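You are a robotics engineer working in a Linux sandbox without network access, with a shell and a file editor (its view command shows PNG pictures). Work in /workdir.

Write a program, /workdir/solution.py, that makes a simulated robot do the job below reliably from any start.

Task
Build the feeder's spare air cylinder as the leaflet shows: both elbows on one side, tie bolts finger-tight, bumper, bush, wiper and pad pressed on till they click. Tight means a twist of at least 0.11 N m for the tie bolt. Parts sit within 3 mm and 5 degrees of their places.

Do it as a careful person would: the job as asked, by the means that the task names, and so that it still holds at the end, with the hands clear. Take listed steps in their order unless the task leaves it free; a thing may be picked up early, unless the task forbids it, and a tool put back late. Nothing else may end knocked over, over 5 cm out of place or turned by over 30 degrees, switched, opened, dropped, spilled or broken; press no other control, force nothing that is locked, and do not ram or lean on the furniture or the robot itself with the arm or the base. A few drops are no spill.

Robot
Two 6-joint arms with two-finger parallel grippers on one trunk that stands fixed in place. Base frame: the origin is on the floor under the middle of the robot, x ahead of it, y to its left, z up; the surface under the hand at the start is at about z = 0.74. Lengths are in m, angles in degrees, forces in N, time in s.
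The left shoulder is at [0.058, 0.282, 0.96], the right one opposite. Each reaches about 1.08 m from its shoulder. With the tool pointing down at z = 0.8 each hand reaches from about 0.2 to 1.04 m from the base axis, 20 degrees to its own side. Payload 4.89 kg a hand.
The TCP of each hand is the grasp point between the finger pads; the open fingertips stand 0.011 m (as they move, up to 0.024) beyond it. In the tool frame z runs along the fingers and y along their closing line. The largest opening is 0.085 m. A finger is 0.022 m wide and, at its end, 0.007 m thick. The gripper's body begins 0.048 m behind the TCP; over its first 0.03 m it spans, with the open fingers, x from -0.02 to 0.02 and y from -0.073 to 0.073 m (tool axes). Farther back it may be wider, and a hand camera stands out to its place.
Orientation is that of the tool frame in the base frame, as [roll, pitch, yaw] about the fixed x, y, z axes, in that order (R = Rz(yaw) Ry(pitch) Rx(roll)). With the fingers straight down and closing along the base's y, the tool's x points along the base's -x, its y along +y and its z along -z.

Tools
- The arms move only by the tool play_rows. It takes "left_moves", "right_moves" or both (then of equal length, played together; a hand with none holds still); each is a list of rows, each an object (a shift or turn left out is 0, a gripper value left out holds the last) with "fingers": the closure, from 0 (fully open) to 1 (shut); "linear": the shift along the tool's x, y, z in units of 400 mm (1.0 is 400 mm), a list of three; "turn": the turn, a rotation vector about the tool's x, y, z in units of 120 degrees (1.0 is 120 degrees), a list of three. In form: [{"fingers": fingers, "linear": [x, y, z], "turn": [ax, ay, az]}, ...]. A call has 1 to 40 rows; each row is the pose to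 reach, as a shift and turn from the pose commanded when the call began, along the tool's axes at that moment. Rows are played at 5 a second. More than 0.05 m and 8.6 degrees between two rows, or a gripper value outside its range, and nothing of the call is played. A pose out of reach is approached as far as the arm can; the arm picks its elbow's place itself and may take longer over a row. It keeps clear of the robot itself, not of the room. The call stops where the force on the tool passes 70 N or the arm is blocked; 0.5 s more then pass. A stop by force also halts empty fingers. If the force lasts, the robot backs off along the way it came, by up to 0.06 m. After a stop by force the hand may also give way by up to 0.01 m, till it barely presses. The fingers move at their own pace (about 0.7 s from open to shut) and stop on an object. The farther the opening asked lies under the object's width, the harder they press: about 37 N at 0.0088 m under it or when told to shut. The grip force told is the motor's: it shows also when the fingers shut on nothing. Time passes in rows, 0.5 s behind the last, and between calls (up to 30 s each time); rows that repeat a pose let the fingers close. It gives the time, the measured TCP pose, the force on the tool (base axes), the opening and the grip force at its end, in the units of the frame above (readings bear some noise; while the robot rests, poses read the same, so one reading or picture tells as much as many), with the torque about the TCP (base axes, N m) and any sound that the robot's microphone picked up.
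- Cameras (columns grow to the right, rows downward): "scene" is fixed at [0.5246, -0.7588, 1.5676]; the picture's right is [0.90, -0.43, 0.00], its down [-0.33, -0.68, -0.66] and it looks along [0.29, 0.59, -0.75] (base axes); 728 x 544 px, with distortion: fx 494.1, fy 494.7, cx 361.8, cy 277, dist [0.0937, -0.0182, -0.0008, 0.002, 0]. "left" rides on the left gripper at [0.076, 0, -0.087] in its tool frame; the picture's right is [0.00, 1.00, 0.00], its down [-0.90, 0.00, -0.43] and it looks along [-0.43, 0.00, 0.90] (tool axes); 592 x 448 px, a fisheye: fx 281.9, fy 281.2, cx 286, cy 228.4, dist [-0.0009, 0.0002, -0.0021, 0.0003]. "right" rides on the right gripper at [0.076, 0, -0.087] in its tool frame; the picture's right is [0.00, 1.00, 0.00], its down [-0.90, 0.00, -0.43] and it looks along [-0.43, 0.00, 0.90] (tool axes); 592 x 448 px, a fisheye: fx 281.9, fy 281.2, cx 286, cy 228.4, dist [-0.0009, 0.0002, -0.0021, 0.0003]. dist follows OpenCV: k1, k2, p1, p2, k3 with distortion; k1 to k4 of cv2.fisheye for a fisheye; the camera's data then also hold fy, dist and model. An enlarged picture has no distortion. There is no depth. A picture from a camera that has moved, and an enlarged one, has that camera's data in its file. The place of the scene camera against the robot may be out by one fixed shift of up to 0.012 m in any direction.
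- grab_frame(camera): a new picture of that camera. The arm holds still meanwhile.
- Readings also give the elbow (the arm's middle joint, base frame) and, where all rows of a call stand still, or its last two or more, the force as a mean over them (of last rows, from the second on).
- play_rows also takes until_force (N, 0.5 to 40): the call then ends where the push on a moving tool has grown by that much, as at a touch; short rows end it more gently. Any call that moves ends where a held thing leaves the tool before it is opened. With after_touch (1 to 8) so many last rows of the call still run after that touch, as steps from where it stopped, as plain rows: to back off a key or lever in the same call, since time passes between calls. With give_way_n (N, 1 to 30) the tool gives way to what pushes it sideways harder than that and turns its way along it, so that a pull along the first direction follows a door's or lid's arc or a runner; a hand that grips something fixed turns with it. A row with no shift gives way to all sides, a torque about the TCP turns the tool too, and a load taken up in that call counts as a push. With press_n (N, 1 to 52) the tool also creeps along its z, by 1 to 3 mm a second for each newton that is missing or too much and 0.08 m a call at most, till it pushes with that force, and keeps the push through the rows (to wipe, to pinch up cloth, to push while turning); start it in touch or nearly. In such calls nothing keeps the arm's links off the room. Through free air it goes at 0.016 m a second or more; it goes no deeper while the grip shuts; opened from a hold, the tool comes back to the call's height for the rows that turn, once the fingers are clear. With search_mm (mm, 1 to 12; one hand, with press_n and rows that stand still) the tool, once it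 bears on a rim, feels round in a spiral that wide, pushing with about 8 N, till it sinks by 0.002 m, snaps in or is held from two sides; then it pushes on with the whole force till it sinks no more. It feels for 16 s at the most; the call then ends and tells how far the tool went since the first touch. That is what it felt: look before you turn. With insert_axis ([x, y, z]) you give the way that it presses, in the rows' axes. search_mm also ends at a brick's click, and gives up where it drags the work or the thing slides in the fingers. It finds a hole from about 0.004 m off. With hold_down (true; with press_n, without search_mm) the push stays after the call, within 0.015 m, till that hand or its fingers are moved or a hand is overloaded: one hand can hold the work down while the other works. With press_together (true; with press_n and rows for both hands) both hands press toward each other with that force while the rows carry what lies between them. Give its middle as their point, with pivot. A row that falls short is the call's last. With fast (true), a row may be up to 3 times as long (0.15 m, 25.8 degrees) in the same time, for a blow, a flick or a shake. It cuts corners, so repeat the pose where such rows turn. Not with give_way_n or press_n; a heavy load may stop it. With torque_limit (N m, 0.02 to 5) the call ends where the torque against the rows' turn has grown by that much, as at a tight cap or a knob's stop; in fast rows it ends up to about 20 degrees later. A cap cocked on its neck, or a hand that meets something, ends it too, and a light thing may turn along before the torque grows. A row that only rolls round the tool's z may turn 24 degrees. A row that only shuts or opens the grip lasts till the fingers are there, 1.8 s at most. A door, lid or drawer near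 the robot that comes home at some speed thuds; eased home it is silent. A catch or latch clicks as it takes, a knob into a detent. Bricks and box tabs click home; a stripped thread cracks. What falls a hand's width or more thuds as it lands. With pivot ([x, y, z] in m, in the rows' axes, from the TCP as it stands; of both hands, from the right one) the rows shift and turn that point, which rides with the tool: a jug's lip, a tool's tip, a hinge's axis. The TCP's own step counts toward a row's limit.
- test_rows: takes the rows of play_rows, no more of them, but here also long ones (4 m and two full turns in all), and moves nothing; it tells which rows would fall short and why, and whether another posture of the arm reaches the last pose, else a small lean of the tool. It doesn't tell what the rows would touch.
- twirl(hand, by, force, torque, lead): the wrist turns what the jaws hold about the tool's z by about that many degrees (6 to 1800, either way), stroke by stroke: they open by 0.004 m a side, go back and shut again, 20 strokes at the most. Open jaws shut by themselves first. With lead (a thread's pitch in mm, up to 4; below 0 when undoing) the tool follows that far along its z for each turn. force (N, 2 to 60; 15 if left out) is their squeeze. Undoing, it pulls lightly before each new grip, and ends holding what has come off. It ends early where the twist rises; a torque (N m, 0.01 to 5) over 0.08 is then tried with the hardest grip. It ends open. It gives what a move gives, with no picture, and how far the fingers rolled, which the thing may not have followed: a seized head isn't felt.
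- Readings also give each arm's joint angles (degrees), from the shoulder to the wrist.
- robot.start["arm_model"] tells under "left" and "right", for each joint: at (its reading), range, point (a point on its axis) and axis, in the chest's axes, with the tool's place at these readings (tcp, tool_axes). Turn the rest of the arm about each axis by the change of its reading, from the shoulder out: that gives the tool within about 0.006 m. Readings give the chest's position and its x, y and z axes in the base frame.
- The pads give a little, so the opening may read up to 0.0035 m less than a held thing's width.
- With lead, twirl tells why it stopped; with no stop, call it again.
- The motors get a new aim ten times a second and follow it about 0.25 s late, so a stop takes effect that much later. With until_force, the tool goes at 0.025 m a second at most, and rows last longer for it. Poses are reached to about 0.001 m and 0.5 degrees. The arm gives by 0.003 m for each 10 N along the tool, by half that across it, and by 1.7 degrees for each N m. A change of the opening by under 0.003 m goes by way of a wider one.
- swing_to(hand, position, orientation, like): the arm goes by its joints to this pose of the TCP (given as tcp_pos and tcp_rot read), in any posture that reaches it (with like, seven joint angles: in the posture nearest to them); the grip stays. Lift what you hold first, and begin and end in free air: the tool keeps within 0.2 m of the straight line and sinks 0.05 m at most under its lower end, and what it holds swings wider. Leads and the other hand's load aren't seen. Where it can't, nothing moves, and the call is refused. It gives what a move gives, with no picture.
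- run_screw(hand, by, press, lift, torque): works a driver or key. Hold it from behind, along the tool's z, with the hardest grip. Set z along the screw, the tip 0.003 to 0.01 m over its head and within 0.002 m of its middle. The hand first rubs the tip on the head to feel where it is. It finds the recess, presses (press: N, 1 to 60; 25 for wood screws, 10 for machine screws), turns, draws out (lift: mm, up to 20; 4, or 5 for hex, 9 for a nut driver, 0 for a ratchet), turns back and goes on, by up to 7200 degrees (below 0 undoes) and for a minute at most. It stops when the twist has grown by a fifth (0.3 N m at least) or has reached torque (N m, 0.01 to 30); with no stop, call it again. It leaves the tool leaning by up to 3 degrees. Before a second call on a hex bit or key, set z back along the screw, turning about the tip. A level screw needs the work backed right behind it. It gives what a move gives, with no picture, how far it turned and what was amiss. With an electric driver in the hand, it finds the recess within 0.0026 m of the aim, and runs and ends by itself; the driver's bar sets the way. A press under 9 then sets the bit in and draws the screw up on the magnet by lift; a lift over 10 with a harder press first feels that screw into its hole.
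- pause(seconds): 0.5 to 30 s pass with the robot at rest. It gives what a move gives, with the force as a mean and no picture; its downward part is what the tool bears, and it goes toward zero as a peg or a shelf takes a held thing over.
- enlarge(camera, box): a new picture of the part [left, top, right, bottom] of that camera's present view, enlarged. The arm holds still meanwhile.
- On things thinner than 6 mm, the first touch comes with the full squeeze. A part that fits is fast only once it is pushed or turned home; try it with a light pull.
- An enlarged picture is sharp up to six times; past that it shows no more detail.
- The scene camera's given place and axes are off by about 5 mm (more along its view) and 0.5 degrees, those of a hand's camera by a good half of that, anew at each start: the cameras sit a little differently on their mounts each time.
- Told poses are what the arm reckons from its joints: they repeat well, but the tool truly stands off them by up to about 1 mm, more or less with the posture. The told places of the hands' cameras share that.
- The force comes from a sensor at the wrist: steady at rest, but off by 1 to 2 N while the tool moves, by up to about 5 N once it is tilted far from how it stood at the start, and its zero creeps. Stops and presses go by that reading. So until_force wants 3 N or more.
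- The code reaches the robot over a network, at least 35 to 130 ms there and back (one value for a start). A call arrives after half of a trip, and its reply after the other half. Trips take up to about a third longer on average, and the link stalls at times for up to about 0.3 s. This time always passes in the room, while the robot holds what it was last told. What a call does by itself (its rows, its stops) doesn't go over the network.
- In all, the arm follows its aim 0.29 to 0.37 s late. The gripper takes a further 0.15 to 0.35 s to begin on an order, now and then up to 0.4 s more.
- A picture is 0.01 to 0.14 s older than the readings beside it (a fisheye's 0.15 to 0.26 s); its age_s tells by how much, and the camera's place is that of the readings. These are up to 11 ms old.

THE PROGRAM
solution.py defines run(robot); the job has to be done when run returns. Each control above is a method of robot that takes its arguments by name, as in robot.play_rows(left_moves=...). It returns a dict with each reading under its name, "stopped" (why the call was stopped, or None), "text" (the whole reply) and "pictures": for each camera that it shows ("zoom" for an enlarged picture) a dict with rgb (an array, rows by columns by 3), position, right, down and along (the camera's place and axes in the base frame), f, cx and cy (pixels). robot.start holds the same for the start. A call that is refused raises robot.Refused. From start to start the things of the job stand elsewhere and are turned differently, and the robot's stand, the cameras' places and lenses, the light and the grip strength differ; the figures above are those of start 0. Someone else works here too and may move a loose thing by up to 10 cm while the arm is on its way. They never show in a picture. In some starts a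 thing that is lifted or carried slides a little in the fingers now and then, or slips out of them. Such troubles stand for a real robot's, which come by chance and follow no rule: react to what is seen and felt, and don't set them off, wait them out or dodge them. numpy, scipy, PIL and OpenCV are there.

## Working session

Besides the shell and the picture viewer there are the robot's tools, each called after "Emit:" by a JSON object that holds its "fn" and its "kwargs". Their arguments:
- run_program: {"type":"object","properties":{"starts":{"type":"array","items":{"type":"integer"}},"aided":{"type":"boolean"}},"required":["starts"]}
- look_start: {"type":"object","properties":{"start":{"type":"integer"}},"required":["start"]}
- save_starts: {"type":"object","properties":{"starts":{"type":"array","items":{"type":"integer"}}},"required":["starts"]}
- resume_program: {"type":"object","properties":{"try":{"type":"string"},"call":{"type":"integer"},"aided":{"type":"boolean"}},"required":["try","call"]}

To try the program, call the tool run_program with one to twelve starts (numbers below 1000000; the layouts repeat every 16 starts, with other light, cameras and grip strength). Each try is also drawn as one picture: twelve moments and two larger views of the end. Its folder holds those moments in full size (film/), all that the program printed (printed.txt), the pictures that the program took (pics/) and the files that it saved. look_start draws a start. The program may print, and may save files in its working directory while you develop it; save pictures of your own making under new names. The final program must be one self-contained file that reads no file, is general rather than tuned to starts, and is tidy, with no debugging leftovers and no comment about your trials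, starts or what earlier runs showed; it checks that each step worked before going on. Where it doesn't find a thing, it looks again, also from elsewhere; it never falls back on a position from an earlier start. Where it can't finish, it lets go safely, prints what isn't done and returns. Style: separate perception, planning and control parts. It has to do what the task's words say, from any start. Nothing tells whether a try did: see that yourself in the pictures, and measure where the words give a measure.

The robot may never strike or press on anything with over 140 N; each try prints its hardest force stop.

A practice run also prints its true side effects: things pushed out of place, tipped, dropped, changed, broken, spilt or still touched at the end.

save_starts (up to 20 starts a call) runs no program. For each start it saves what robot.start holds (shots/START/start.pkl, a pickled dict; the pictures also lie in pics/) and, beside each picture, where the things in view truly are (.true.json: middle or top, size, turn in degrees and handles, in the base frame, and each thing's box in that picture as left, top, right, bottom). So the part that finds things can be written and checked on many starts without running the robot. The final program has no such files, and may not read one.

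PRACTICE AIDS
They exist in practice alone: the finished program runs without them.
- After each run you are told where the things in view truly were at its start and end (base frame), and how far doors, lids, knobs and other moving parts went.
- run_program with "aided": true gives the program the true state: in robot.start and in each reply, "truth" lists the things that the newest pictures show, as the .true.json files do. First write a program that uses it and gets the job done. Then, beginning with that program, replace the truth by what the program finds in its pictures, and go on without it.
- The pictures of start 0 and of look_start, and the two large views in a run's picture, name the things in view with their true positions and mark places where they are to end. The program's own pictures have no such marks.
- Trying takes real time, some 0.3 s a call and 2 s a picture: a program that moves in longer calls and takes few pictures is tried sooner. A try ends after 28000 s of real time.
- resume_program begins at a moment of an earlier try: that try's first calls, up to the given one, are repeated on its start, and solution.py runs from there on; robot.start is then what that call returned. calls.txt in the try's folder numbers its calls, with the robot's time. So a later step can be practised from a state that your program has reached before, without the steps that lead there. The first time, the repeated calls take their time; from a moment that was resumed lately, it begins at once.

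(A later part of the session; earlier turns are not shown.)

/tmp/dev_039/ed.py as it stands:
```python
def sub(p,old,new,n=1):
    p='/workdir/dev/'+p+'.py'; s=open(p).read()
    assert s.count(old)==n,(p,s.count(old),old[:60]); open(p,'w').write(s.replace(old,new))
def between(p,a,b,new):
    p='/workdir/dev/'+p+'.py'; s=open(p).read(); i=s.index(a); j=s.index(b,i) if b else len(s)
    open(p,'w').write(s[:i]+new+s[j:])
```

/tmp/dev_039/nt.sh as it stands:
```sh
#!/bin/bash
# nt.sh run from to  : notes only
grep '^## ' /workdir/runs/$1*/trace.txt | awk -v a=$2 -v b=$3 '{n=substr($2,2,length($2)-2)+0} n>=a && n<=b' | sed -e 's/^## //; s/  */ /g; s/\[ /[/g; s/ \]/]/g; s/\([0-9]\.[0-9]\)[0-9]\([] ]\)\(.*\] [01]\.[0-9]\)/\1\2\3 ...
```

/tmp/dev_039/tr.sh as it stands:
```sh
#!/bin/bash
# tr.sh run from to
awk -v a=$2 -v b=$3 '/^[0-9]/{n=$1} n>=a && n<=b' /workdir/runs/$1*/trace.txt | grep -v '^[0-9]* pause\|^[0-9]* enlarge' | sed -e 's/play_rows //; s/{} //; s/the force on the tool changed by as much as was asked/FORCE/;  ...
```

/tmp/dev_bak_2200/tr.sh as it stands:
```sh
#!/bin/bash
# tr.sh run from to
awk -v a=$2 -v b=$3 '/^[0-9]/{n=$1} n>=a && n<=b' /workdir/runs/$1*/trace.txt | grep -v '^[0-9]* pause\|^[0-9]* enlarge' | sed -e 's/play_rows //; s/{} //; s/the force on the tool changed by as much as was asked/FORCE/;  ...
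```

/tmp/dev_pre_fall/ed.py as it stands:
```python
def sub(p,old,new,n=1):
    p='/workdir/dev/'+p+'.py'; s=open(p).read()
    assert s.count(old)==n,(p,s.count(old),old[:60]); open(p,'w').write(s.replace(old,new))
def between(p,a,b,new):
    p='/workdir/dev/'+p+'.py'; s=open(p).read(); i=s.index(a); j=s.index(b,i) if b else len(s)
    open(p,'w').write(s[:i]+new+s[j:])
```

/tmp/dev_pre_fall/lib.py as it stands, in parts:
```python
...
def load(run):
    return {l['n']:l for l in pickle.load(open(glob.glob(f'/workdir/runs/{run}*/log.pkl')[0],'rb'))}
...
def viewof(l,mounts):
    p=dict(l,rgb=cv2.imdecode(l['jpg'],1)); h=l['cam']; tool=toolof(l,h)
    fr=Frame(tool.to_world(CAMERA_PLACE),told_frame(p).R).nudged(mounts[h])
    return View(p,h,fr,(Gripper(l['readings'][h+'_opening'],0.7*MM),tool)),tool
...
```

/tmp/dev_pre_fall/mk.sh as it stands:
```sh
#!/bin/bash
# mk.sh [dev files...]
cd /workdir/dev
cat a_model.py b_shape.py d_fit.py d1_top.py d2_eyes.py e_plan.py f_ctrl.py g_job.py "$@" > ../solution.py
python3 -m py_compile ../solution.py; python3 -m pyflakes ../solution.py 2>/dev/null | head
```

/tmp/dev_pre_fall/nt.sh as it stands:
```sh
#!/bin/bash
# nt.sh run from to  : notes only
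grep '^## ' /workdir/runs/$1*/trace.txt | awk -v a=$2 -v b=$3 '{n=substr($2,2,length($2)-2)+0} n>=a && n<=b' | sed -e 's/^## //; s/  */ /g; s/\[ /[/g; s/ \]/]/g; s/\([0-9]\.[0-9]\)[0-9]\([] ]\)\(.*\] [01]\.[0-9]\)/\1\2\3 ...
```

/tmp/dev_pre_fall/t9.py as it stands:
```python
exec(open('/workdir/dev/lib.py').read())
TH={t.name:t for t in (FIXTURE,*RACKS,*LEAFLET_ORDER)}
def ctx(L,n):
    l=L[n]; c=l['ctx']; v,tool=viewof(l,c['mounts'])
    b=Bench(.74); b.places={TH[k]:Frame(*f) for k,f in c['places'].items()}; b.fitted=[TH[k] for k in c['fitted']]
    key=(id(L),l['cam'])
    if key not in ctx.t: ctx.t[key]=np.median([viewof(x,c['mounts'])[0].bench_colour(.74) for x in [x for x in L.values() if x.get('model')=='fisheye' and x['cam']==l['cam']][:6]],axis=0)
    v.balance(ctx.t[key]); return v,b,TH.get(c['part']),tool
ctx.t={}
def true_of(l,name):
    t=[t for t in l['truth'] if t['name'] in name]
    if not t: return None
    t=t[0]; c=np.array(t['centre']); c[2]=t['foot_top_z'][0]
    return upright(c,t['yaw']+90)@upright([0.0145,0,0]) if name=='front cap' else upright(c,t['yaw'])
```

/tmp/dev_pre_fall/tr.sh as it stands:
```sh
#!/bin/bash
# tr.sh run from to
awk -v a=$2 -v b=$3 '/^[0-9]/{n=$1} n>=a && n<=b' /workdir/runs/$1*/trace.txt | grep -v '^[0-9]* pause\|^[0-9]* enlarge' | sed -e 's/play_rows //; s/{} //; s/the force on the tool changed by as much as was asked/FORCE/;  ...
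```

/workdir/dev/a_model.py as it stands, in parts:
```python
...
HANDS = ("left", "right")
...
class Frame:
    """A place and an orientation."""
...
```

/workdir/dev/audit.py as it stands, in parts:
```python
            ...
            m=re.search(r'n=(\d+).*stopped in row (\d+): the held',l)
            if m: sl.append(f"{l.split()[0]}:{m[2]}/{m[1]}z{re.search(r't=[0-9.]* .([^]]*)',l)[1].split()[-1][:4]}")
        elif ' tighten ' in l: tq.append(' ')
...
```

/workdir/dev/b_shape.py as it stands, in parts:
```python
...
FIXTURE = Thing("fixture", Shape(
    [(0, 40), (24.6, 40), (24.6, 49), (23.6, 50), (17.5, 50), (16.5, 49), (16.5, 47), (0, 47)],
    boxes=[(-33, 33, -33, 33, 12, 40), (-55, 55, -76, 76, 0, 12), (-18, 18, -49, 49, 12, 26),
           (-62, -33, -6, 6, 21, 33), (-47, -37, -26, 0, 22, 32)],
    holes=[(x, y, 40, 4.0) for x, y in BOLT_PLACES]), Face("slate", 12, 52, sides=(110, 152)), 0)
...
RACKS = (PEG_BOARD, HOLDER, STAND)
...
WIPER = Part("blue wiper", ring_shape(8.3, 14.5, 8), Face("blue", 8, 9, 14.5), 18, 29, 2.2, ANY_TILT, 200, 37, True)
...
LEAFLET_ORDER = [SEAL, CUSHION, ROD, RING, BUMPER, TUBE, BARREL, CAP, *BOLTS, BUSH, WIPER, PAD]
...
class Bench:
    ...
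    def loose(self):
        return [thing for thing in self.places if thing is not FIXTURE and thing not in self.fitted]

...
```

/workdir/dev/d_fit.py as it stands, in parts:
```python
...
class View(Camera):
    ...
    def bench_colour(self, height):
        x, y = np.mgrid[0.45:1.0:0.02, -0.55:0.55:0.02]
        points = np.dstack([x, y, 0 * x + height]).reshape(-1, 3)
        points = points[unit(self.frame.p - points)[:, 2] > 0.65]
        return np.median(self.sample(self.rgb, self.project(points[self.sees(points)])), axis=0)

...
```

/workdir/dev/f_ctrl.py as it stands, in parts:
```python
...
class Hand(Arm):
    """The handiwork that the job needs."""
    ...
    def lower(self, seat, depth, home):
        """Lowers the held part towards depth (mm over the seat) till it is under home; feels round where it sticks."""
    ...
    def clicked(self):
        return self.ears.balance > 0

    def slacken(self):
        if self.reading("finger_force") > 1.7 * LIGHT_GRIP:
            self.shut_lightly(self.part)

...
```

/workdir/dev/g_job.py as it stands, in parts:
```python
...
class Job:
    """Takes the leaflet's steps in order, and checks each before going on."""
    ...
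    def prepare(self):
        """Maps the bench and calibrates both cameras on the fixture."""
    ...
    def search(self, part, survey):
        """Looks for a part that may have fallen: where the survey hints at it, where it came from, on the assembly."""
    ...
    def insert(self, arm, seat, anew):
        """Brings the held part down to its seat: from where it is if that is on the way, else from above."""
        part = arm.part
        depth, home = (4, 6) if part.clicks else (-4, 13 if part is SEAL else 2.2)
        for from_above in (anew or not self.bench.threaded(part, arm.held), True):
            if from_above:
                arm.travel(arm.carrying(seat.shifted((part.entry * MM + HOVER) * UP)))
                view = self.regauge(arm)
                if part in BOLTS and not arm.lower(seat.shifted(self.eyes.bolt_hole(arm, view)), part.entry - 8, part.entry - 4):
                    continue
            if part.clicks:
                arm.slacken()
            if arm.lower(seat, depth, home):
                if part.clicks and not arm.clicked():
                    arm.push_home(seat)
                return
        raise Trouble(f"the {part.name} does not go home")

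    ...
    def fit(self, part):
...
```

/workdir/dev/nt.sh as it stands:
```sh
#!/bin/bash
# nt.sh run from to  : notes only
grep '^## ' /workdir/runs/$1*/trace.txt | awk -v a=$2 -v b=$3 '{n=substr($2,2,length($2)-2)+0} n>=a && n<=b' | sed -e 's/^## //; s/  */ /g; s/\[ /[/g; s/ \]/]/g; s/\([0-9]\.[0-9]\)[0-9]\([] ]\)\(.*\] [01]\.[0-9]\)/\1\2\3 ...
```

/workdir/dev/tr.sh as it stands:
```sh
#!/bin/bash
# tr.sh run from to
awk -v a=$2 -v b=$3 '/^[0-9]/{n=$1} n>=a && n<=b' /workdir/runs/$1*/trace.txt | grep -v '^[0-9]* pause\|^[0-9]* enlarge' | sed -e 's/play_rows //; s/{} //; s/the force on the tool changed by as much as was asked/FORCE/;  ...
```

```bash
cd /workdir; for r in 035_start34 036_start34 037_start34 038_start34 042_start48 043_start48 044_start48; do echo == $r; cut -c1-200 runs/$r/printed.txt | head -14; done; cat dev/x1.py dev/x2.py | cut -c1-220
```

```text
== 035_start34
[('flanged bush', [0.675, 0.06, 0.925], [0.911, 0.94], 0), ('blue wiper', [0.675, 0.06, 0.944], [0.94, 0.948], 0)]
move 4 {} [675.6  60.4 969.4] [-0.5 -0.8 -1.9] ([], '')
[('flanged bush', [0.675, 0.06, 0.929], [0.915, 0.944], 0), ('blue wiper', [0.675, 0.06, 0.948], [0.944, 0.952], 0)]
move 8 {} [675.4  60.3 976.9] [-0.8 -0.3 -1.1] ([], '')
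[('flanged bush', [0.675, 0.06, 0.937], [0.922, 0.952], 0), ('blue wiper', [0.675, 0.06, 0.956], [0.952, 0.96], 0)]
move -8 {} [675.7  60.3 969. ] [-1.4 -1.4 -1.1] ([], '')
move -11 {'until_force': 11} [675.3  60.1 965.5] [-0.6 -0.9  1. ] ([], 'stopped in row 14 (left hand):')
[('flanged bush', [0.675, 0.06, 0.925], [0.911, 0.94], 0), ('blue wiper', [0.675, 0.06, 0.944], [0.94, 0.948], 0)]
move 30 {} [675.5  60.4 995.2] [-1.1 -0.8 -1.4] ([], '')
[('flanged bush', [0.675, 0.06, 0.955], [0.941, 0.97], 0), ('blue wiper', [0.675, 0.06, 0.974], [0.97, 0.978], 0)]
move -26 {'until_force': 7} [675.7  60.4 969.5] [-1.  -1.  -0.1] ([], '')
move -11 {'until_force': 11} [675.7  60.4 965.2] [ 0.2 -0.7  1.7] ([], 'stopped in row 13 (left hand):')
[('flanged bush', [0.675, 0.06, 0.925], [0.911, 0.94], 0), ('blue wiper', [0.675, 0.06, 0.944], [0.94, 0.948], 0)]
move 4 {} [675.7  60.4 969.3] [ 0.  -0.1 -0.7] ([], '')
== 036_start34
[('flanged bush', [0.675, 0.06, 0.925], [0.911, 0.94], 0), ('blue wiper', [0.675, 0.06, 0.944], [0.94, 0.948], 0)]
fingers 38 0.0377 0.0 [-0.5 -0.7 -1.1] ([], '')
move -9 {} [675.3  60.3 955.9] [-0.9 -0.5  0.2] ([], '')
fingers 25.5 0.0292 15.2 [-1.1  0.   0.2] ([], '')
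[('flanged bush', [0.675, 0.06, 0.925], [0.911, 0.94], 0), ('blue wiper', [0.675, 0.06, 0.944], [0.94, 0.948], 0)]
move -7 {'until_force': 11} [675.5  60.4 954.2] [-1.4  2.4  9.8] (['heard: snap'], '')
[('flanged bush', [0.675, 0.061, 0.926], [0.911, 0.94], 0), ('blue wiper', [0.675, 0.061, 0.944], [0.94, 0.948], 0)]
move 3 {'until_force': 3} [675.5  60.4 954.2] [-0.2  2.   4.5] ([], '')
[('flanged bush', [0.675, 0.06, 0.926], [0.911, 0.94], 0), ('blue wiper', [0.675, 0.061, 0.944], [0.94, 0.948], 0)]
move 3 {'until_force': 5} [675.5  60.4 954.2] [0.6 1.1 0.3] ([], '')
[('flanged bush', [0.675, 0.06, 0.926], [0.911, 0.94], 0), ('blue wiper', [0.675, 0.06, 0.944], [0.94, 0.948], 0)]
move 5 {'until_force': 8} [675.8  60.7 958. ] [-1.3 -0.6 -2.1] ([], 'stopped in row 10 (left hand):')
[('flanged bush', [0.675, 0.06, 0.926], [0.911, 0.94], 0), ('blue wiper', [0.675, 0.06, 0.944], [0.94, 0.948], 0)]
move -20 {'until_force': 11} [676.3  60.7 954. ] [-0.8 -0.4  0.7] ([], 'stopped in row 14 (left hand):')
== 037_start34
[33] Trying again: the red pusher pad left the fingers.
[86] Trying again: the red pusher pad does not sit right.
[108] Trying again: the red pusher pad has not clicked.
[130] Trying again: the red pusher pad has not clicked.
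[152] Trying again: the red pusher pad has not clicked.
[174] Trying again: the red pusher pad has not clicked.
[196] Trying again: the red pusher pad has not clicked.
[196] Stopped: the red pusher pad could not be fitted.
[197] Not done: the red pusher pad is not fitted.
[198] calls 198 real 379 cpu 24
== 038_start34
[11] balance 1 0
[33] The cylinder is built.
[34] calls 34 real 48 cpu 2
== 042_start48
[23] clicks 0 pops 1
[24] Not done: the red pusher pad is not fitted.
[25] calls 25 real 49 cpu 1
== 043_start48
[10] clicks 1 pops 0
[17] clicks 1 pops 1
[26] clicks 2 pops 2
[35] clicks 3 pops 3
[44] clicks 4 pops 4
[45] Not done: the red pusher pad is not fitted.
[46] calls 46 real 72 cpu 1
== 044_start48
[9] clicks 1 pops 0
[16] clicks 1 pops 1
[24] clicks 2 pops 1
[32] clicks 2 pops 1
[40] clicks 2 pops 1
[48] clicks 2 pops 1
[56] clicks 2 pops 1
[64] clicks 2 pops 1
[65] Not done: the red pusher pad is not fitted.
[66] calls 66 real 122 cpu 1
def snd(r): return [x for x in r['text'].split('\n') if 'heard' in x], (r['stopped'] or '')[:30]
def tru(x):
    r=x.r.grab_frame(camera='scene'); return [(t['name'],t['centre'],t['foot_top_z'],t['tilt']) for t in r['truth'] if 'bush' in t['name'] or 'wiper' in t['name']]
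def up(x,d,step=1.0,**o):
    n=int(abs(d)/step+0.5); r=x.play([(x.p+np.array([0,0,d*k/n/1000]),x.R) for k in range(1,n+1)],**o)
    print('move',d,o,x.get('tcp_pos')*1000,x.get('force'),snd(r)); return r
def fing(x,o):
    x.fingers(o); print('fingers',o,x.get('opening'),x.get('finger_force'),x.get('force'),snd(x.last))
def extra(s):
    s.bench.places[WIPER]=s.bench.seat(WIPER); arm=s.hands['left']; arm.set_opening(0.037); arm.rise(0.028)
    s.press_again(arm,BUSH); print('balance',s.ears.clicks,s.ears.pops); s.bench.fitted.add(WIPER)
```

```bash
cd /workdir; cat > dev/wp.py <<'EOF'
import sys,glob,re,numpy as np
for r in sorted(sum((glob.glob(f'/workdir/runs/{p}*') for p in sys.argv[2:]),[])):
    L=open(r+'/trace.txt').read().split('\n'); on=False; pk=''
    for i,l in enumerate(L):
        if 'seen ' in l: on=sys.argv[1] in l
        if on and 'peck' in l: pk=re.sub(r'\s+',' ',l[l.index('d='):l.rindex('[')])
        if on and l[:1].isdigit() and 'snap' in l:
            def get(l): 
                m=re.search(r' (.) n=(\d+) t=\S+ (\[.*?\]) (\[.*?\]) F(\[.*?\]) T(\[.*?\]) o=(\S+) g=(\S+)',l); return m[1],*[np.array(eval(m[k])) for k in (3,4,5,6,8)]
            N=[x for x in L[i+1:i+6] if ' n=' in x]; j=next((k for k,x in enumerate(N) if get(x)[5]<2),0)
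            a,b=get(l),get(N[j]); h=' '.join(re.findall('snap|pop',l))+'/'+' '.join(re.findall('snap|pop',' '.join(N[:j+2])))
            print(r.split('/')[-1][:3]+r.split('start')[-1].rjust(4),a[0],'tilt',round(a[2][1]),'g',a[5],'dF',(a[3]-b[3]).round(1),'dT',(a[4]-b[4]).round(2),'dp',((b[1]-a[1])*1000).round(1),pk,h); on=False
EOF
python3 dev/wp.py wiper 034 039 041 045 | sed -e 's/  */ /g; s/\[ /[/g; s/ \]/]/g'
```

```text
034 32 l tilt -1 g 34.8 dF [0.2 0.4 0.5] dT [0. -0.01 0.] dp [0. 0.1 0.] d=[0.05 0.16 3.86] r=[-0.02 -0.01 0.09] snap pop/
034 32 r tilt 0 g 34.9 dF [0.7 0.4 1.8] dT [0.02 0.13 0.] dp [0.1 -1.2 0.1] d=[0.6 -0.2 4.08] r=[-0.16 0.09 0.07] snap/
034 32 r tilt 0 g 34.4 dF [0. -0.1 0.6] dT [0.08 -0.02 -0.01] dp [-0.2 -1.1 -0.1] d=[-0.46 -0.59 3.95] r=[0.04 0.2 -0.1] snap/
034 33 l tilt -1 g 22.6 dF [-2.8 1.6 1.2] dT [0.11 -0.01 0.04] dp [1.4 -0.2 0.1] d=[-0.3 0.19 3.83] r=[-0.19 -0.05 0.19] snap/
034 34 l tilt 0 g 38.7 dF [0. -0.3 1.3] dT [0.02 -0.05 0.] dp [0. 0. 0.] d=[0.53 0. 3.49] r=[0.14 -0.1 0.] snap pop/
034 35 l tilt 0 g 27.1 dF [0.2 0.7 0.4] dT [-0.01 -0.02 0.03] dp [-0.3 -0.7 -0.2] d=[0.06 -0.04 3.78] r=[-0.06 0.03 0.07] snap/
034 36 l tilt 0 g 21.9 dF [1.3 -0.2 1.] dT [0.03 0.03 0.03] dp [-0.2 -0.9 -0.1] d=[0.15 0.12 4.07] r=[-0.34 -0.02 -0.17] snap/
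034 37 l tilt 0 g 24.6 dF [1.9 1.8 0.7] dT [0.05 -0.09 -0.03] dp [-0.9 -1.1 -0.6] d=[0.2 0.4 3.64] r=[0.11 -0.01 -0.09] snap/
034 39 l tilt 15 g 40.1 dF [0.5 0.3 0.8] dT [0.03 -0.09 0.01] dp [-0.3 -0.4 -0.1] d=[0.13 0.11 4.12] r=[-0.06 -0.12 -0.14] snap/
034 40 l tilt -1 g 28.1 dF [0.4 0.3 0.2] dT [-0.02 -0.04 -0.01] dp [0. 0. 0.] d=[-0.04 0.31 4.06] r=[-0.21 0.15 0.07] snap/
034 41 l tilt 0 g 42.6 dF [0.1 -0.1 1.2] dT [0.08 -0.03 0.01] dp [-0.1 -0.6 -0.1] d=[0.32 -0.19 4.25] r=[-0.11 -0.09 -0.07] snap/pop
034 42 l tilt 0 g 41.9 dF [-0.2 0.5 0.3] dT [-0.11 -0.08 0.01] dp [0. -0.1 0.] d=[0.46 -0.14 3.89] r=[0.03 0.2 -0.05] snap/
039 45 l tilt 0 g 32.8 dF [-0.3 -0.1 0.4] dT [0.04 -0.12 -0.01] dp [-0.1 0. 0.] d=[0.14 -0.12 3.68] r=[0.08 -0. -0.1] snap/pop
039 46 l tilt 0 g 20.5 dF [-0.1 0.6 1.] dT [-0.07 -0.07 0.] dp [0.5 -0.4 0.2] d=[0.32 -0.04 4.41] r=[0.18 -0.06 0.18] snap/
039 48 l tilt 0 g 32.8 dF [0.3 0.4 0.8] dT [-0.02 0.01 -0.02] dp [0. 0. 0.] d=[0.08 -0.03 4.02] r=[-0.07 0.04 -0.04] snap pop/
039 49 l tilt 0 g 25.5 dF [0.4 0.3 1.1] dT [-0.02 -0.04 0.02] dp [-0.2 -0.8 -0.4] d=[0.52 0.4 3.63] r=[0.01 -0.17 -0.03] snap/
039 50 l tilt 0 g 21.0 dF [-0.3 -0.2 0.9] dT [0.05 -0.07 -0.01] dp [0. 0. 0.] d=[-0.08 -0.16 4.03] r=[-0.05 -0.24 -0.09] snap/
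039 54 l tilt -1 g 22.0 dF [-0.5 0.7 0.6] dT [0.04 -0.01 0.04] dp [0.1 -1.1 0.2] d=[0.04 0.38 4.05] r=[0.18 -0.03 0.01] snap/
039 55 l tilt 15 g 34.8 dF [0.7 0.2 0.9] dT [-0.01 -0.03 0.01] dp [0.4 -1. -0.1] d=[0.34 0.16 4.49] r=[-0.03 -0.01 -0.03] snap/
039 57 l tilt -1 g 22.8 dF [-0.6 0.8 0.7] dT [-0.03 -0.04 0.] dp [0. 0. 0.] d=[0.16 0.04 4.08] r=[0.05 0.01 -0.09] snap/
039 63 l tilt 15 g 32.6 dF [0.9 0. 1.2] dT [0.02 0.02 0.] dp [-0.1 0. -0.1] d=[-0.25 -0.15 3.75] r=[0. -0.04 -0.18] snap/
039 75 l tilt 0 g 19.6 dF [-0.4 3.6 1.2] dT [0.03 0.03 -0.02] dp [0.1 -1.9 -0.2] d=[-0.43 0.11 4.02] r=[0.07 -0.21 -0.19] snap/pop
041 16 l tilt 0 g 19.3 dF [-0.2 0.4 0.9] dT [-0.07 -0.04 -0.02] dp [0. -0.1 0.] d=[-0.22 0.06 4.17] r=[0.09 -0.12 0.21] snap/
041 17 l tilt -1 g 19.3 dF [-0.2 0.3 0.4] dT [0.01 0. 0.] dp [0. 0. 0.1] d=[0.33 -0.49 4.07] r=[-0.14 -0.05 0.09] snap/
041 18 l tilt 0 g 21.9 dF [-0.3 0.3 1.2] dT [-0.01 -0.05 -0.01] dp [-0.6 -1. 0.1] d=[0.14 -0.24 4.23] r=[-0.24 -0.05 -0.24] snap/
041 19 l tilt -1 g 27.3 dF [0.2 1. 1.] dT [-0.05 -0.05 0.01] dp [-0.6 -0.5 -0.1] d=[0.56 0.26 4.11] r=[0.09 0.21 0.09] snap/
041 21 l tilt 0 g 17.6 dF [0.2 0.2 2.7] dT [0.01 -0.03 0.] dp [-0.2 -0.1 -0.9] d=[0.47 0.11 3.59] r=[0.1 0.08 -0.08] snap/
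041 22 l tilt 0 g 18.7 dF [0. 0.2 1.4] dT [-0.03 -0.02 0.04] dp [0. 0. 0.] d=[-0.17 -0.45 4.32] r=[-0.01 -0.14 -0.13] snap/
041 23 l tilt 15 g 26.8 dF [0.5 -0.1 1.3] dT [-0.08 -0.06 -0.02] dp [0. 0. -0.1] d=[0.51 -0.03 4.45] r=[0.39 0.01 -0.02] snap/
041 26 l tilt 0 g 20.9 dF [0.1 0.1 0.7] dT [-0.05 0. -0.01] dp [0. -0.1 0.] d=[-0.43 -0.29 4.29] r=[0.24 -0.15 -0.15] snap/
045 100 l tilt 0 g 21.0 dF [0.7 -0.4 0.3] dT [0.07 -0.01 0.02] dp [0.7 -0.3 -0.1] d=[-0.28 -0.09 4.59] r=[0.2 -0.17 0.2] snap/pop
045 101 l tilt 0 g 20.7 dF [0.6 0.5 0.5] dT [0.03 0.04 0.] dp [-0.5 -0.5 0.1] d=[-0.3 0.56 4.21] r=[0.15 -0.42 0.18] snap pop/
045 102 l tilt -1 g 19.7 dF [-0.8 3.7 0.5] dT [-0.06 -0.14 0.04] dp [-1. -1.2 -0.2] d=[-0.17 0.15 4.08] r=[-0.28 0.02 -0.28] snap/
045 103 l tilt 14 g 18.3 dF [-0.2 0.2 0.9] dT [0. -0.08 0.02] dp [0. 0. 0.] d=[-0.14 -0.22 4.28] r=[-0.12 0.02 -0.02] snap/
045 104 l tilt 0 g 16.3 dF [5.1 1. 9.9] dT [0.02 -0.26 -0.02] dp [-0.1 0. 0.2] d=[-2.83 0.72 4.2] r=[-0.09 0.04 0.03] snap snap/
045 105 l tilt -1 g 16.8 dF [-0.3 -0.2 0.2] dT [0.01 -0.07 0.01] dp [0. 0. 0.] d=[0.09 -0.01 3.96] r=[0.13 0.07 -0.12] snap/
045 106 l tilt 0 g 17.3 dF [-3.1 1.8 0.] dT [0.07 0.06 -0.01] dp [1. -0.4 -0.1] d=[-0.09 0.28 4.27] r=[0.04 -0.09 0.07] snap/pop
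045 107 l tilt -1 g 19.7 dF [0.5 0.3 0.4] dT [-0.02 0.01 0.01] dp [-0.5 -1.5 -0.3] d=[-0.13 0.45 3.95] r=[-0.26 0.1 -0.09] snap/
045 108 l tilt -1 g 23.4 dF [0.6 0.4 1.2] dT [0.07 0. 0.03] dp [0.2 -1.2 -0.1] d=[-0.41 0. 4.29] r=[-0.01 -0.15 0.13] snap/
045 109 l tilt 0 g 13.2 dF [-0.6 0.1 -0.2] dT [0.01 -0.09 -0.02] dp [0. 0. 0.1] d=[0.19 -0.56 4.07] r=[0.18 -0.02 -0.03] snap/
045 110 l tilt -1 g 12.7 dF [-3.2 0.5 0.5] dT [0. 0.05 0.04] dp [1.2 -0.1 -0.3] d=[-0.06 -0.16 3.93] r=[0.05 0.07 -0.08] snap/
045 111 l tilt 15 g 20.1 dF [-2.3 3.1 9.6] dT [0.04 0.13 -0.03] dp [0. -0.1 0.1] d=[0.36 0.47 5.01] r=[0.06 -0.18 0.05] snap pop/
```

```bash
cd /workdir; grep -l "press_n.*snap" runs/0*/trace.txt | head; grep -h "press_n': 1[28].*snap" runs/0[34]*/trace.txt | cut -c1-200 | head -3; for s in 101 106 111; do n=$(grep 'seen blue' runs/045_start$s/trace.txt | head -1 | sed -e 's/## .\([0-9]*\).*/\1/'); dev/tr.sh 045_start$s $((n-9)) $n 120 | cut -c1-100; done; cat dev/x5.py | head -20
```

```text
runs/025_start11/trace.txt
runs/028_start27/trace.txt
runs/028_start29/trace.txt
runs/039_start48/trace.txt
runs/039_start54/trace.txt
runs/045_start107/trace.txt
928 r n=1 t=1738.2 [0.6746, 0.0601, 0.954] [179.8, 0.5, 179.5] F[0.9, -0.6, -0.4] T[0.08, 0.11, 0.01
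929 r n=2 t=1739.3 [0.6748, 0.06, 0.9787] [179.8, 0.6, 179.5] F[1.4, -0.3, -0.6] T[0.05, 0.18, -0.02
930 r n=22 t=1744.4 [0.3608, -0.4802, 1.0991] [-180.0, 0.0, -180.0] F[1.4, -0.3, -0.8] T[0.05, 0.21,
931 l n=11 t=1747.3 [0.6267, 0.2046, 1.0901] [-179.9, -0.1, 180.0] F[0.6, 1.0, -0.1] T[-0.14, 0.08, 
933 grab_frame {'camera': 'left'} taken
934 l n=1 t=1750.5 [0.6265, 0.2046, 1.0901] [-179.9, -0.1, 180.0] F[0.7, 0.7, 0.0] T[-0.1, 0.09, 0.0
935 l n=12 t=1753.6 [0.6467, 0.2053, 0.8174] [-179.8, -0.2, 165.0] F[0.5, 0.8, 0.4] T[-0.12, 0.07, 0
## [937]  seen blue wiper l [-15.  -0.  -0.] d=[1.54 1.32 0.06] r=[ 0. -0. -0.] 0.93
955 r n=1 t=1838.2 [0.7232, -0.0399, 0.9563] [179.5, 15.4, 179.7] F[-0.5, 0.8, -0.2] T[-0.07, -0.1, 
956 r n=2 t=1839.3 [0.7227, -0.0408, 0.9803] [179.5, 15.4, 179.7] F[-0.3, 0.8, -0.6] T[-0.07, -0.08,
957 r n=20 t=1844.2 [0.361, -0.4812, 1.1008] [-179.8, 0.1, -179.7] F[-0.7, 1.0, -0.9] T[-0.14, -0.1,
958 l n=12 t=1847.4 [0.5911, 0.0592, 1.0904] [179.9, 0.0, 179.7] F[-0.4, -1.8, 1.7] T[0.24, -0.03, 0
960 grab_frame {'camera': 'left'} taken
961 l n=1 t=1850.5 [0.591, 0.0592, 1.0904] [179.9, 0.0, -179.7] F[-0.7, -1.2, 2.0] T[0.14, -0.07, -0
962 l n=12 t=1853.7 [0.611, 0.0588, 0.8174] [179.9, 0.0, 165.2] F[-0.5, -1.9, 2.3] T[0.24, -0.03, -0
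## [964]  seen blue wiper l [-15.  -0.   0.] d=[0.63 1.67 0.03] r=[ 0. -0. -0.] 0.94
1169 r n=1 t=2230.0 [0.8231, -0.0408, 0.9579] [-180.0, 15.7, -179.6] F[2.2, -0.2, 0.1] T[0.0, 0.29, 
1170 r n=2 t=2231.1 [0.823, -0.0408, 0.9873] [-180.0, 15.7, -179.6] F[2.4, -0.9, 0.0] T[0.09, 0.32, 
1171 r n=21 t=2236.1 [0.3609, -0.4805, 1.101] [-180.0, 0.2, -179.7] F[1.2, -0.3, 0.0] T[0.02, 0.17, 
1172 l n=12 t=2239.3 [0.6589, 0.1243, 1.0906] [-179.9, 0.2, -180.0] F[0.3, 0.5, 1.0] T[-0.06, 0.04, 
1174 grab_frame {'camera': 'left'} taken
1175 l n=1 t=2242.5 [0.6587, 0.1244, 1.0902] [-179.9, 0.2, -180.0] F[0.5, 0.6, 1.4] T[-0.07, 0.08, 0
1176 l n=13 t=2245.9 [0.6787, 0.125, 0.8194] [-179.8, 14.9, 165.0] F[0.3, 0.7, 1.9] T[-0.05, 0.09, 0
## [1178]  seen blue wiper l [-15.  15.  -0.] d=[ 0.57  2.1  -0.05] r=[-0.  0. -0.] 0.92


def slant_pose(frame, side, away, rise, roll=15, opening=0.075):
    turn = tool_turn(0, 0, roll * side)
    finger = np.array([0, -side * opening / 2, fingertip(opening)])
    return frame @ Frame(np.array([0, -side * away, rise]) * MM - turn @ finger, turn)
def _build(s):
    s.prepare()
    arm = s.hands['right']; R = arm.robot; seat = s.bench.seat(BUSH)
    arm.rise(0.03)
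    def again(part, tilt, off):
        R.note('AGAIN', part.name, tilt, off)
        Planner.regripping = lambda P, p, a: Grasp('right', 0, tilt, 0.048, 0, off)
        try: s.press_again(part, PAD)
        except Trouble as t: print(t); arm.part = None; arm.set_opening(0.048); arm.rise(0.08)
        print('clicks', s.ears.clicks, 'pops', s.ears.pops)
    again(WIPER, 55, (-0.002, 0, 0))
    arm.set_opening(0.075)
    side = 1
    arm.travel(slant_pose(seat, side, 24, 95))
```

```bash
cd /workdir; export OMP_NUM_THREADS=1; cat > dev/mkres2.py <<'EOF'
# mkres2.py RUN:CALL ... : res_state.py for several resume points (map of the first ctx picture after CALL)
import sys,os,re
args=sys.argv[1:]
exec(open('/workdir/dev/t9.py').read())
SS={}
for a in args:
    r,n0=a.split(':'); n0=int(n0)
    L=load(r); n=min(k for k in L if k>=n0 and 'ctx' in L[k]); c=L[n]['ctx']
    M=pickle.load(open(f'/workdir/runs/{r}/map.pkl','rb'))
    t=float([l for l in open(f'/workdir/runs/{r}/calls.txt') if l.startswith(f'{n0} ')][0].split()[1])
    teals={h:[viewof(x,c['mounts'])[0].bench_colour(.74).tolist() for x in [x for x in L.values() if x.get('model')=='fisheye' and x['cam']==h][:6]] for h in HANDS}
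    pics={h:{k:v for k,v in [x for x in L.values() if x.get('model')=='fisheye' and x['cam']==h][0].items() if k in ('f','fy','cx','cy','model','dist')} for h in HANDS}
    SS[t]=dict(mounts={h:m.tolist() for h,m in c['mounts'].items()},places={k:(p.tolist(),R.tolist()) for k,(p,R) in c['places'].items()},fitted=c['fitted'],edges=M['edges'].tolist(),clutter=M['clutter'][::2].round(3).tolist(),teals=teals,pics=json.loads(json.dumps(pics,default=lambda a:np.array(a).tolist())))
    print(a,t,'ctx',n,c['kind'],c['part'],len(c['fitted']))
open('/workdir/dev/res_state.py','w').write(f'''

STATES={SS!r}
TH={{t.name:t for t in (FIXTURE,*RACKS,*LEAFLET_ORDER)}}
def _prepare(s):
    STATE=STATES[min(STATES,key=lambda t:abs(t-s.eyes.robot.start['t']))]
    b=s.bench; b.edges=np.array(STATE['edges']); b.clutter=np.array(STATE['clutter']); b.places={{TH[k]:Frame(np.array(p),np.array(R)) for k,(p,R) in STATE['places'].items()}}
    b.fitted={{TH[k] for k in STATE['fitted']}}; s.eyes.mounts={{h:np.array(m) for h,m in STATE['mounts'].items()}}; s.eyes.teals={{h:[np.array(t,np.float32) for t in v] for h,v in STATE['teals'].items()}}; s.surveys=1
    s.eyes.robot.start['pictures']={{h:dict(p,rgb=np.zeros((448,592,3))) for h,p in STATE['pics'].items()}}
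Job.prepare=_prepare
''')
EOF
python3 dev/mkres2.py 045_start101:930 045_start106:957 045_start111:1171
cat > dev/x6.py <<'EOF'


VARIANT = 'T'
def _show(R, n0):
    import re
    for l in open('trace.txt').read().split('\n'):
        m = re.search(r'^(\d+) play_rows (\{.*?\}) (.) n=(\d+) t=\S+ (\[.*?\]) (\[.*?\]) F(\[.*?\]) T(\[.*?\]) o=(\S+) g=(\S+)(.*)', l)
        if m and int(m[1]) >= n0: print(m[2][2:3] + m[2][-3:-1], m[5], m[7], m[10], *re.findall('snap|pop|stopped', m[11]))
_push = Hand.push_home
def _build(s):
    s.prepare(); R = s.eyes.robot; N = []
    def push(a, seat):
        N.append(R.n)
        if VARIANT != 'T' or a.part is not WIPER: _push(a, seat)
    Hand.push_home = push
    s.fit(WIPER)
    _show(R, N[0]); print('clicks', s.ears.clicks, 'pops', s.ears.pops)
Job.build = _build
Job.leave = lambda s: None
EOF
dev/mk.sh rec.py res_state.py x6.py spy.py
```

```text
045_start101:930 1744.4 ctx 933 missing None 13
045_start106:957 1844.2 ctx 960 missing None 13
045_start111:1171 2236.1 ctx 1174 missing None 13
```

Emit:
{"fn": "resume_program", "kwargs": {"try": "045_start101", "call": 930, "aided": true}}

```text
start 101: the program ran to its end; ended at 1784 s after 26 calls; force stops 0; side effects: none; picture: runs/046_start101/film.png
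truly, at the start (base frame, m): green seal middle [0.63, 0.415, 0.76], turned -85.0 degrees; black cushion middle [0.839, -0.037, 0.746], turned 171.0 degrees; piston rod middle [0.493, 0.094, 0.833], turned 82.0 degrees; brown sensing ring middle [0.637, 0.335, 0.762], turned -85.0 degrees; white stop tube middle [0.746, 0.403, 0.751], turned 120.0 degrees; barrel middle [0.541, -0.016, 0.795], turned -130.0 degrees; front cap middle [0.427, -0.135, 0.761], turned -50.0 degrees; orange bumper middle [0.643, 0.265, 0.762], turned -85.0 degrees; flanged bush middle [0.73, -0.265, 0.754], turned -34.0 degrees; blue wiper middle [0.648, 0.206, 0.762], turned -85.0 degrees; red pusher pad middle [0.873, -0.19, 0.751], turned 8.0 degrees; tie bolt middle [0.769, -0.023, 0.831], turned -105.0 degrees; tie bolt middle [0.757, -0.066, 0.831], turned -105.0 degrees; tie bolt middle [0.746, -0.11, 0.831], turned -105.0 degrees; tie bolt middle [0.735, -0.153, 0.831], turned -105.0 degrees; peg board middle [0.639, 0.315, 0.751], turned -85.0 degrees
truly, at the end (base frame, m): green seal middle [0.675, 0.06, 0.782], turned 10.0 degrees; piston rod middle [0.675, 0.06, 0.883], turned 96.0 degrees; barrel middle [0.675, 0.06, 0.84], turned -144.0 degrees; front cap middle [0.66, 0.061, 0.91], turned -90.0 degrees; flanged bush middle [0.674, 0.061, 0.926], turned -31.0 degrees; blue wiper middle [0.674, 0.061, 0.944], turned -70.0 degrees; red pusher pad middle [0.873, -0.19, 0.751], turned 8.0 degrees; tie bolt middle [0.699, 0.084, 0.86], turned -62.0 degrees; tie bolt middle [0.651, 0.036, 0.86], turned -118.0 degrees; tie bolt middle [0.699, 0.036, 0.86], turned 138.0 degrees; tie bolt middle [0.651, 0.084, 0.86], turned 172.0 degrees; bolt holder middle [0.751, -0.086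, 0.765], turned -105.0 degrees; leaflet middle [0.99, 0.107, 0.873], turned -88.0 degrees; peg board middle [0.639, 0.315, 0.751], turned -85.0 degrees; piston stand middle [0.775, 0.31, 0.748], turned -90.0 degrees
[25] u 7 [0.6748, 0.0604, 0.97] [0.0, 2.1, 1.1] 19.6
[25] { [0.6742, 0.0596, 0.97] [0.8, 0.7, 0.3] 0.0
[25] { [0.6742, 0.0598, 0.9986] [0.7, 0.8, 0.3] 0.1
[25] { [0.6743, 0.0597, 0.9985] [0.5, 0.8, 0.3] 0.1
[25] { [0.6744, 0.0604, 0.9908] [0.5, 0.5, -0.5] 0.0
[25] u.5 [0.6748, 0.0604, 0.9726] [0.1, 0.9, 1.8] 0.1 snap stopped
[25] { [0.6746, 0.0605, 0.9976] [1.3, 1.1, -0.2] 0.0
[25] clicks 1 pops 0
[25] Not done: the red pusher pad is not fitted.
[26] calls 26 real 39 cpu 2
```

```bash
cd /workdir; dev/nt.sh 045_start104 1000 1070 130 | cut -c1-110 | sed -n '1,4p;14,20p'; dev/tr.sh 045_start104 1008 1016 200 | sed -e 's/ t=[0-9.]*//; s/ T\[[^]]*\]//' | grep -v '^##'; dev/nt.sh 045_start104 300 470 150 | grep -v 'peck\|hole' ; for r in runs/045_*; do echo $r $(grep -c peck $r/trace.txt); done | tr '\n' ' '
```

```text
[1005] seen blue wiper l [-15. 0. -0.] d=[1.1 1.2 0.1] r=[0. -0. -0.] 0.94
[1012] hand [0. 0. -0.] d=[0.0 0.18 0.2] r=[-0.22 -0.44 0.] 0.97 0.91
[1016] peck [0. 0.] d=[0.49 0.61 28.6] r=[-0.26 -0.22 0.23] [-1.4, 0.2, 10.6] 0
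[1020] peck [1.2 0.] d=[1.78 -0.62 29.7] r=[-0.14 -0.15 -0.27] [-0.8, 0.6, 8.4] 0
[1060] peck [-1.94 1.41] d=[-0.93 1.82 28.5] r=[-0.21 -0.03 0.03] [1.2, -1.0, 9.4] -1
[1065] peck [-2.4 0.] d=[-2.83 0.72 4.2] r=[-0.09 0.04 0.03] [2.3, 0.6, 3.1] -1
1008 l n=1 [0.5667, 0.1955, 0.7839] [-180.0, 0.1, 164.9] F[-0.6, -0.1, 1.4] o=0.0289 g=39.9 
1009 {'uf': 6} l n=8 [0.5667, 0.1953, 0.8187] [-180.0, 0.1, 164.9] F[-0.7, -0.2, 0.2] o=0.0289 g=39.4 
1010 l n=14 [0.6756, 0.0105, 1.0207] [-179.8, 0.1, -179.9] F[-0.6, 0.3, 0.7] o=0.0289 g=39.7 
1013 l n=1 [0.6755, 0.0106, 1.0205] [-179.8, 0.1, -179.9] F[-0.1, 0.5, 0.7] o=0.0289 g=16.7 
1014 l n=1 [0.6756, 0.0106, 1.0204] [-179.9, -0.4, -179.9] F[0.1, 0.4, 0.6] o=0.0289 g=17.1 
1015 {'uf': 7} l n=11 [0.6754, 0.0105, 0.9945] [-179.9, -0.3, -179.9] F[-0.4, 0.1, 1.3] o=0.0289 g=17.7 stopped in row 8: FORCE
1016 {'press_n': 10} l n=6 [0.6753, 0.0105, 0.994] [-179.9, -0.1, -179.9] F[-1.4, 0.2, 10.6] o=0.0289 g=17.9 
[302] seen tie bolt 3 r [0. -1. 1.] d=[2.0 1.04 0.] r=[-0.05 -0.5 -0.] 0.93
[307] PRINT Trying again: the tie bolt 3 left the fingers.
[312] placed d=[0.5 1.57 3.31] r=[-4.4 1.67 -0.02] 0.0 clicks 0
[315] placed d=[-3.6 0.4 6.43] r=[-4.98 -0.55 0.06] 0.37 clicks 0
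[336] survey missing ['tie bolt 4'] changed [('tie bolt 3', [0.839, -0.293, 0.746])]
[340] seen tie bolt 3 r [0. -2. 1.] d=[2. 0.9 0.] r=[0.16 -0.58 -0.] 0.9
[349] hand [-45. -0. 0.] d=[-1.1 0.32 0.1] r=[0.17 0.58 0.] 0.9 0.73
[357] placed d=[0.0 0.14 0.17] r=[-0.05 -0. -0.] 0.92 clicks 0
[378] survey missing ['tie bolt 4'] changed []
[397] EXAMINE tie bolt 4 [0.718, 0.074, 0.747] mid=[0.739, 0.009, 0.753] lean=84 head=113
[401] seen tie bolt 4 l [113. -39. 0.] d=[0.2 0.07 -0.01] r=[-0.04 -0. 0.] 0.82
[410] hand [-14. 45. -0.] d=[0.4 -0.0 0.1] r=[-0.11 -0.7 -0.07] 0.81 0.75
[418] placed d=[-0.0 -0.11 -0.54] r=[-0. 0.17 0.] 0.91 clicks 0
runs/045_start100 19 runs/045_start101 19 runs/045_start102 19 runs/045_start103 19 runs/045_start104 31 runs/045_start105 22 runs/045_start106 19 runs/045_start107 19 runs/045_start108 19 runs/045_start109 19 runs/045_start110 19 runs/045_start111 35 
```

```bash
cd /workdir; cat > /tmp/e.py <<'EOF'
exec(open('/workdir/dev/ed.py').read())
sub('g_job','''        """Brings the held part down to its seat: from where it is if that is on the way, else from above."""
        part = arm.part
''','''        """Brings the held part down to its seat: from where it is if that is on the way, else from above.

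        The wiper is left short of its click, since a grip on it then may wrench the bush loose.
        """
        part = arm.part
        pushed = part.clicks and part is not WIPER
''')
sub('g_job','''            if part.clicks:
                arm.slacken()
            if arm.lower(seat, depth, home):
                if part.clicks and not arm.clicked():
''','''            if pushed:
                arm.slacken()
            if arm.lower(seat, depth, home):
                if pushed and not arm.clicked():
''')
EOF
python3 /tmp/e.py; cat dev/f5.py; cat dev/f6.py; cat dev/t9.py
```

```text
# planner on random fallen poses
exec(open('/workdir/dev/t7.py').read())
rng=np.random.default_rng(int(sys.argv[1])); T=time.time(); runs=sorted(r.split('/')[-1] for r in glob.glob('/workdir/runs/039_*'))
CASES=[(BOLTS[0],88),(BOLTS[1],88),(BOLTS[2],88),(BOLTS[3],88),(ROD,96),(TUBE,90),(BARREL,90),(CUSHION,90),(BUSH,79),(BUSH,180),(PAD,90),(PAD,180),(PAD,56),(CAP,180),(WIPER,90),(RING,0),(BUMPER,0)]
from collections import defaultdict
S=defaultdict(list)
while time.time()-T<float(sys.argv[2]):
  for part,lean in CASES:
    r=runs[rng.integers(len(runs))]; b,P=ld(r)
    for p in LEAFLET_ORDER[:LEAFLET_ORDER.index(part)]: b.places[p]=b.seat(p); b.fitted.add(p)
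    tree=cKDTree(b.points(part)[:,:2])
    while 1:
        f=resting(part,np.array([rng.uniform(.45,1.03),rng.uniform(-.5,.45),.74]),rng.uniform(0,360),lean)
        if tree.query(f.to_world(part.shape.skin)[:,:2])[0].min()>.005: break
    t0=time.time(); path=''; p0=f.p
    for k in range(5):
        b.places[part]=f
        c,take,fit=P.transfer(part,f)
        if take: path+='ok'; break
        d=P.detour(part,f)
        if not d: path+=f'FAIL({r[-2:]} {p0[0]:.2f},{p0[1]:.2f})'; break
        f=d[1] if d[1].lean<3 or part is CAP else downhill(d[1]); path+=f'{f.lean:.0f}>'
    S[part.name,lean].append(path+(f'[{time.time()-t0:.0f}s]' if time.time()-t0>8 else ''))
for k,v in S.items(): print(k,' '.join(v))
# why fallen poses fail
exec(open('/workdir/dev/t7.py').read())
rng=np.random.default_rng(int(sys.argv[1])); T=time.time(); runs=sorted(r.split('/')[-1] for r in glob.glob('/workdir/runs/039_*'))
CASES=[(BOLTS[0],88),(BOLTS[1],88),(BOLTS[2],88),(BOLTS[3],88),(ROD,96),(TUBE,90),(BARREL,90),(BUSH,79),(BUSH,180),(PAD,180),(PAD,56)]
F=[]; N=0
while time.time()-T<float(sys.argv[2]):
  for part,lean in CASES:
    r=runs[rng.integers(len(runs))]; b,P=ld(r); N+=1
    if part not in b.places: continue
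    o=b.places[part].p
    for p in LEAFLET_ORDER[:LEAFLET_ORDER.index(part)]: b.places[p]=b.seat(p); b.fitted.add(p)
    tree=cKDTree(b.points(part)[:,:2])
    while 1:
        c=o+(b.fixture.p-o)*rng.uniform(0,1)+np.r_[rng.normal(0,.09,2),0]; c[2]=.74
        f=resting(part,c,rng.uniform(0,360),lean)
        gap=tree.query(f.to_world(part.shape.skin)[:,:2])[0].min()
        if gap>.002 and in_boxes(c[:2],[b.edges]): break
    b.places[part]=f
    if P.transfer(part,f)[1] or P.detour(part,f): continue
    takes=[(h[0],t,round(g.cost,1)) for h in HANDS for t in range(-135,181,45) if abs(abs(t)-f.lean)<65 for g in [P.picking_up(h,part,f,t,90)] if g]
    w=f.to_world((part.grip*MM+waist_grasp('left',part,90).offset[2])*UP)
    near=min(((np.linalg.norm((fr.to_world(t.shape.skin)-w)[:,:2],axis=1).min(),t.name) for t,fr in b.places.items() if t is not part))
    print(r,part.name,lean,w[:2].round(3),'head',round(f.heading),'near',round(near[0]*1000),near[1],'clutter',round(np.linalg.norm((b.clutter-w)[:,:2],axis=1).min()*1000),takes,flush=True)
    F.append((r,part.name,f.p,f.R))
pickle.dump(F,open(f'/tmp/f6_{sys.argv[1]}.pkl','wb')); print('total',N)
exec(open('/workdir/dev/lib.py').read())
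TH={t.name:t for t in (FIXTURE,*RACKS,*LEAFLET_ORDER)}
def ctx(L,n):
    l=L[n]; c=l['ctx']; v,tool=viewof(l,c['mounts'])
    b=Bench(.74); b.places={TH[k]:Frame(*f) for k,f in c['places'].items()}; b.fitted=[TH[k] for k in c['fitted']]
    key=(id(L),l['cam'])
    if key not in ctx.t: ctx.t[key]=np.median([viewof(x,c['mounts'])[0].bench_colour(.74) for x in [x for x in L.values() if x.get('model')=='fisheye' and x['cam']==l['cam']][:6]],axis=0)
    v.balance(ctx.t[key]); return v,b,TH.get(c['part']),tool
ctx.t={}
def true_of(l,name):
    t=[t for t in l['truth'] if t['name'] in name]
    if not t: return None
    t=t[0]; c=np.array(t['centre']); c[2]=t['foot_top_z'][0]
    return upright(c,t['yaw']+90)@upright([0.0145,0,0]) if name=='front cap' else upright(c,t['yaw'])
```

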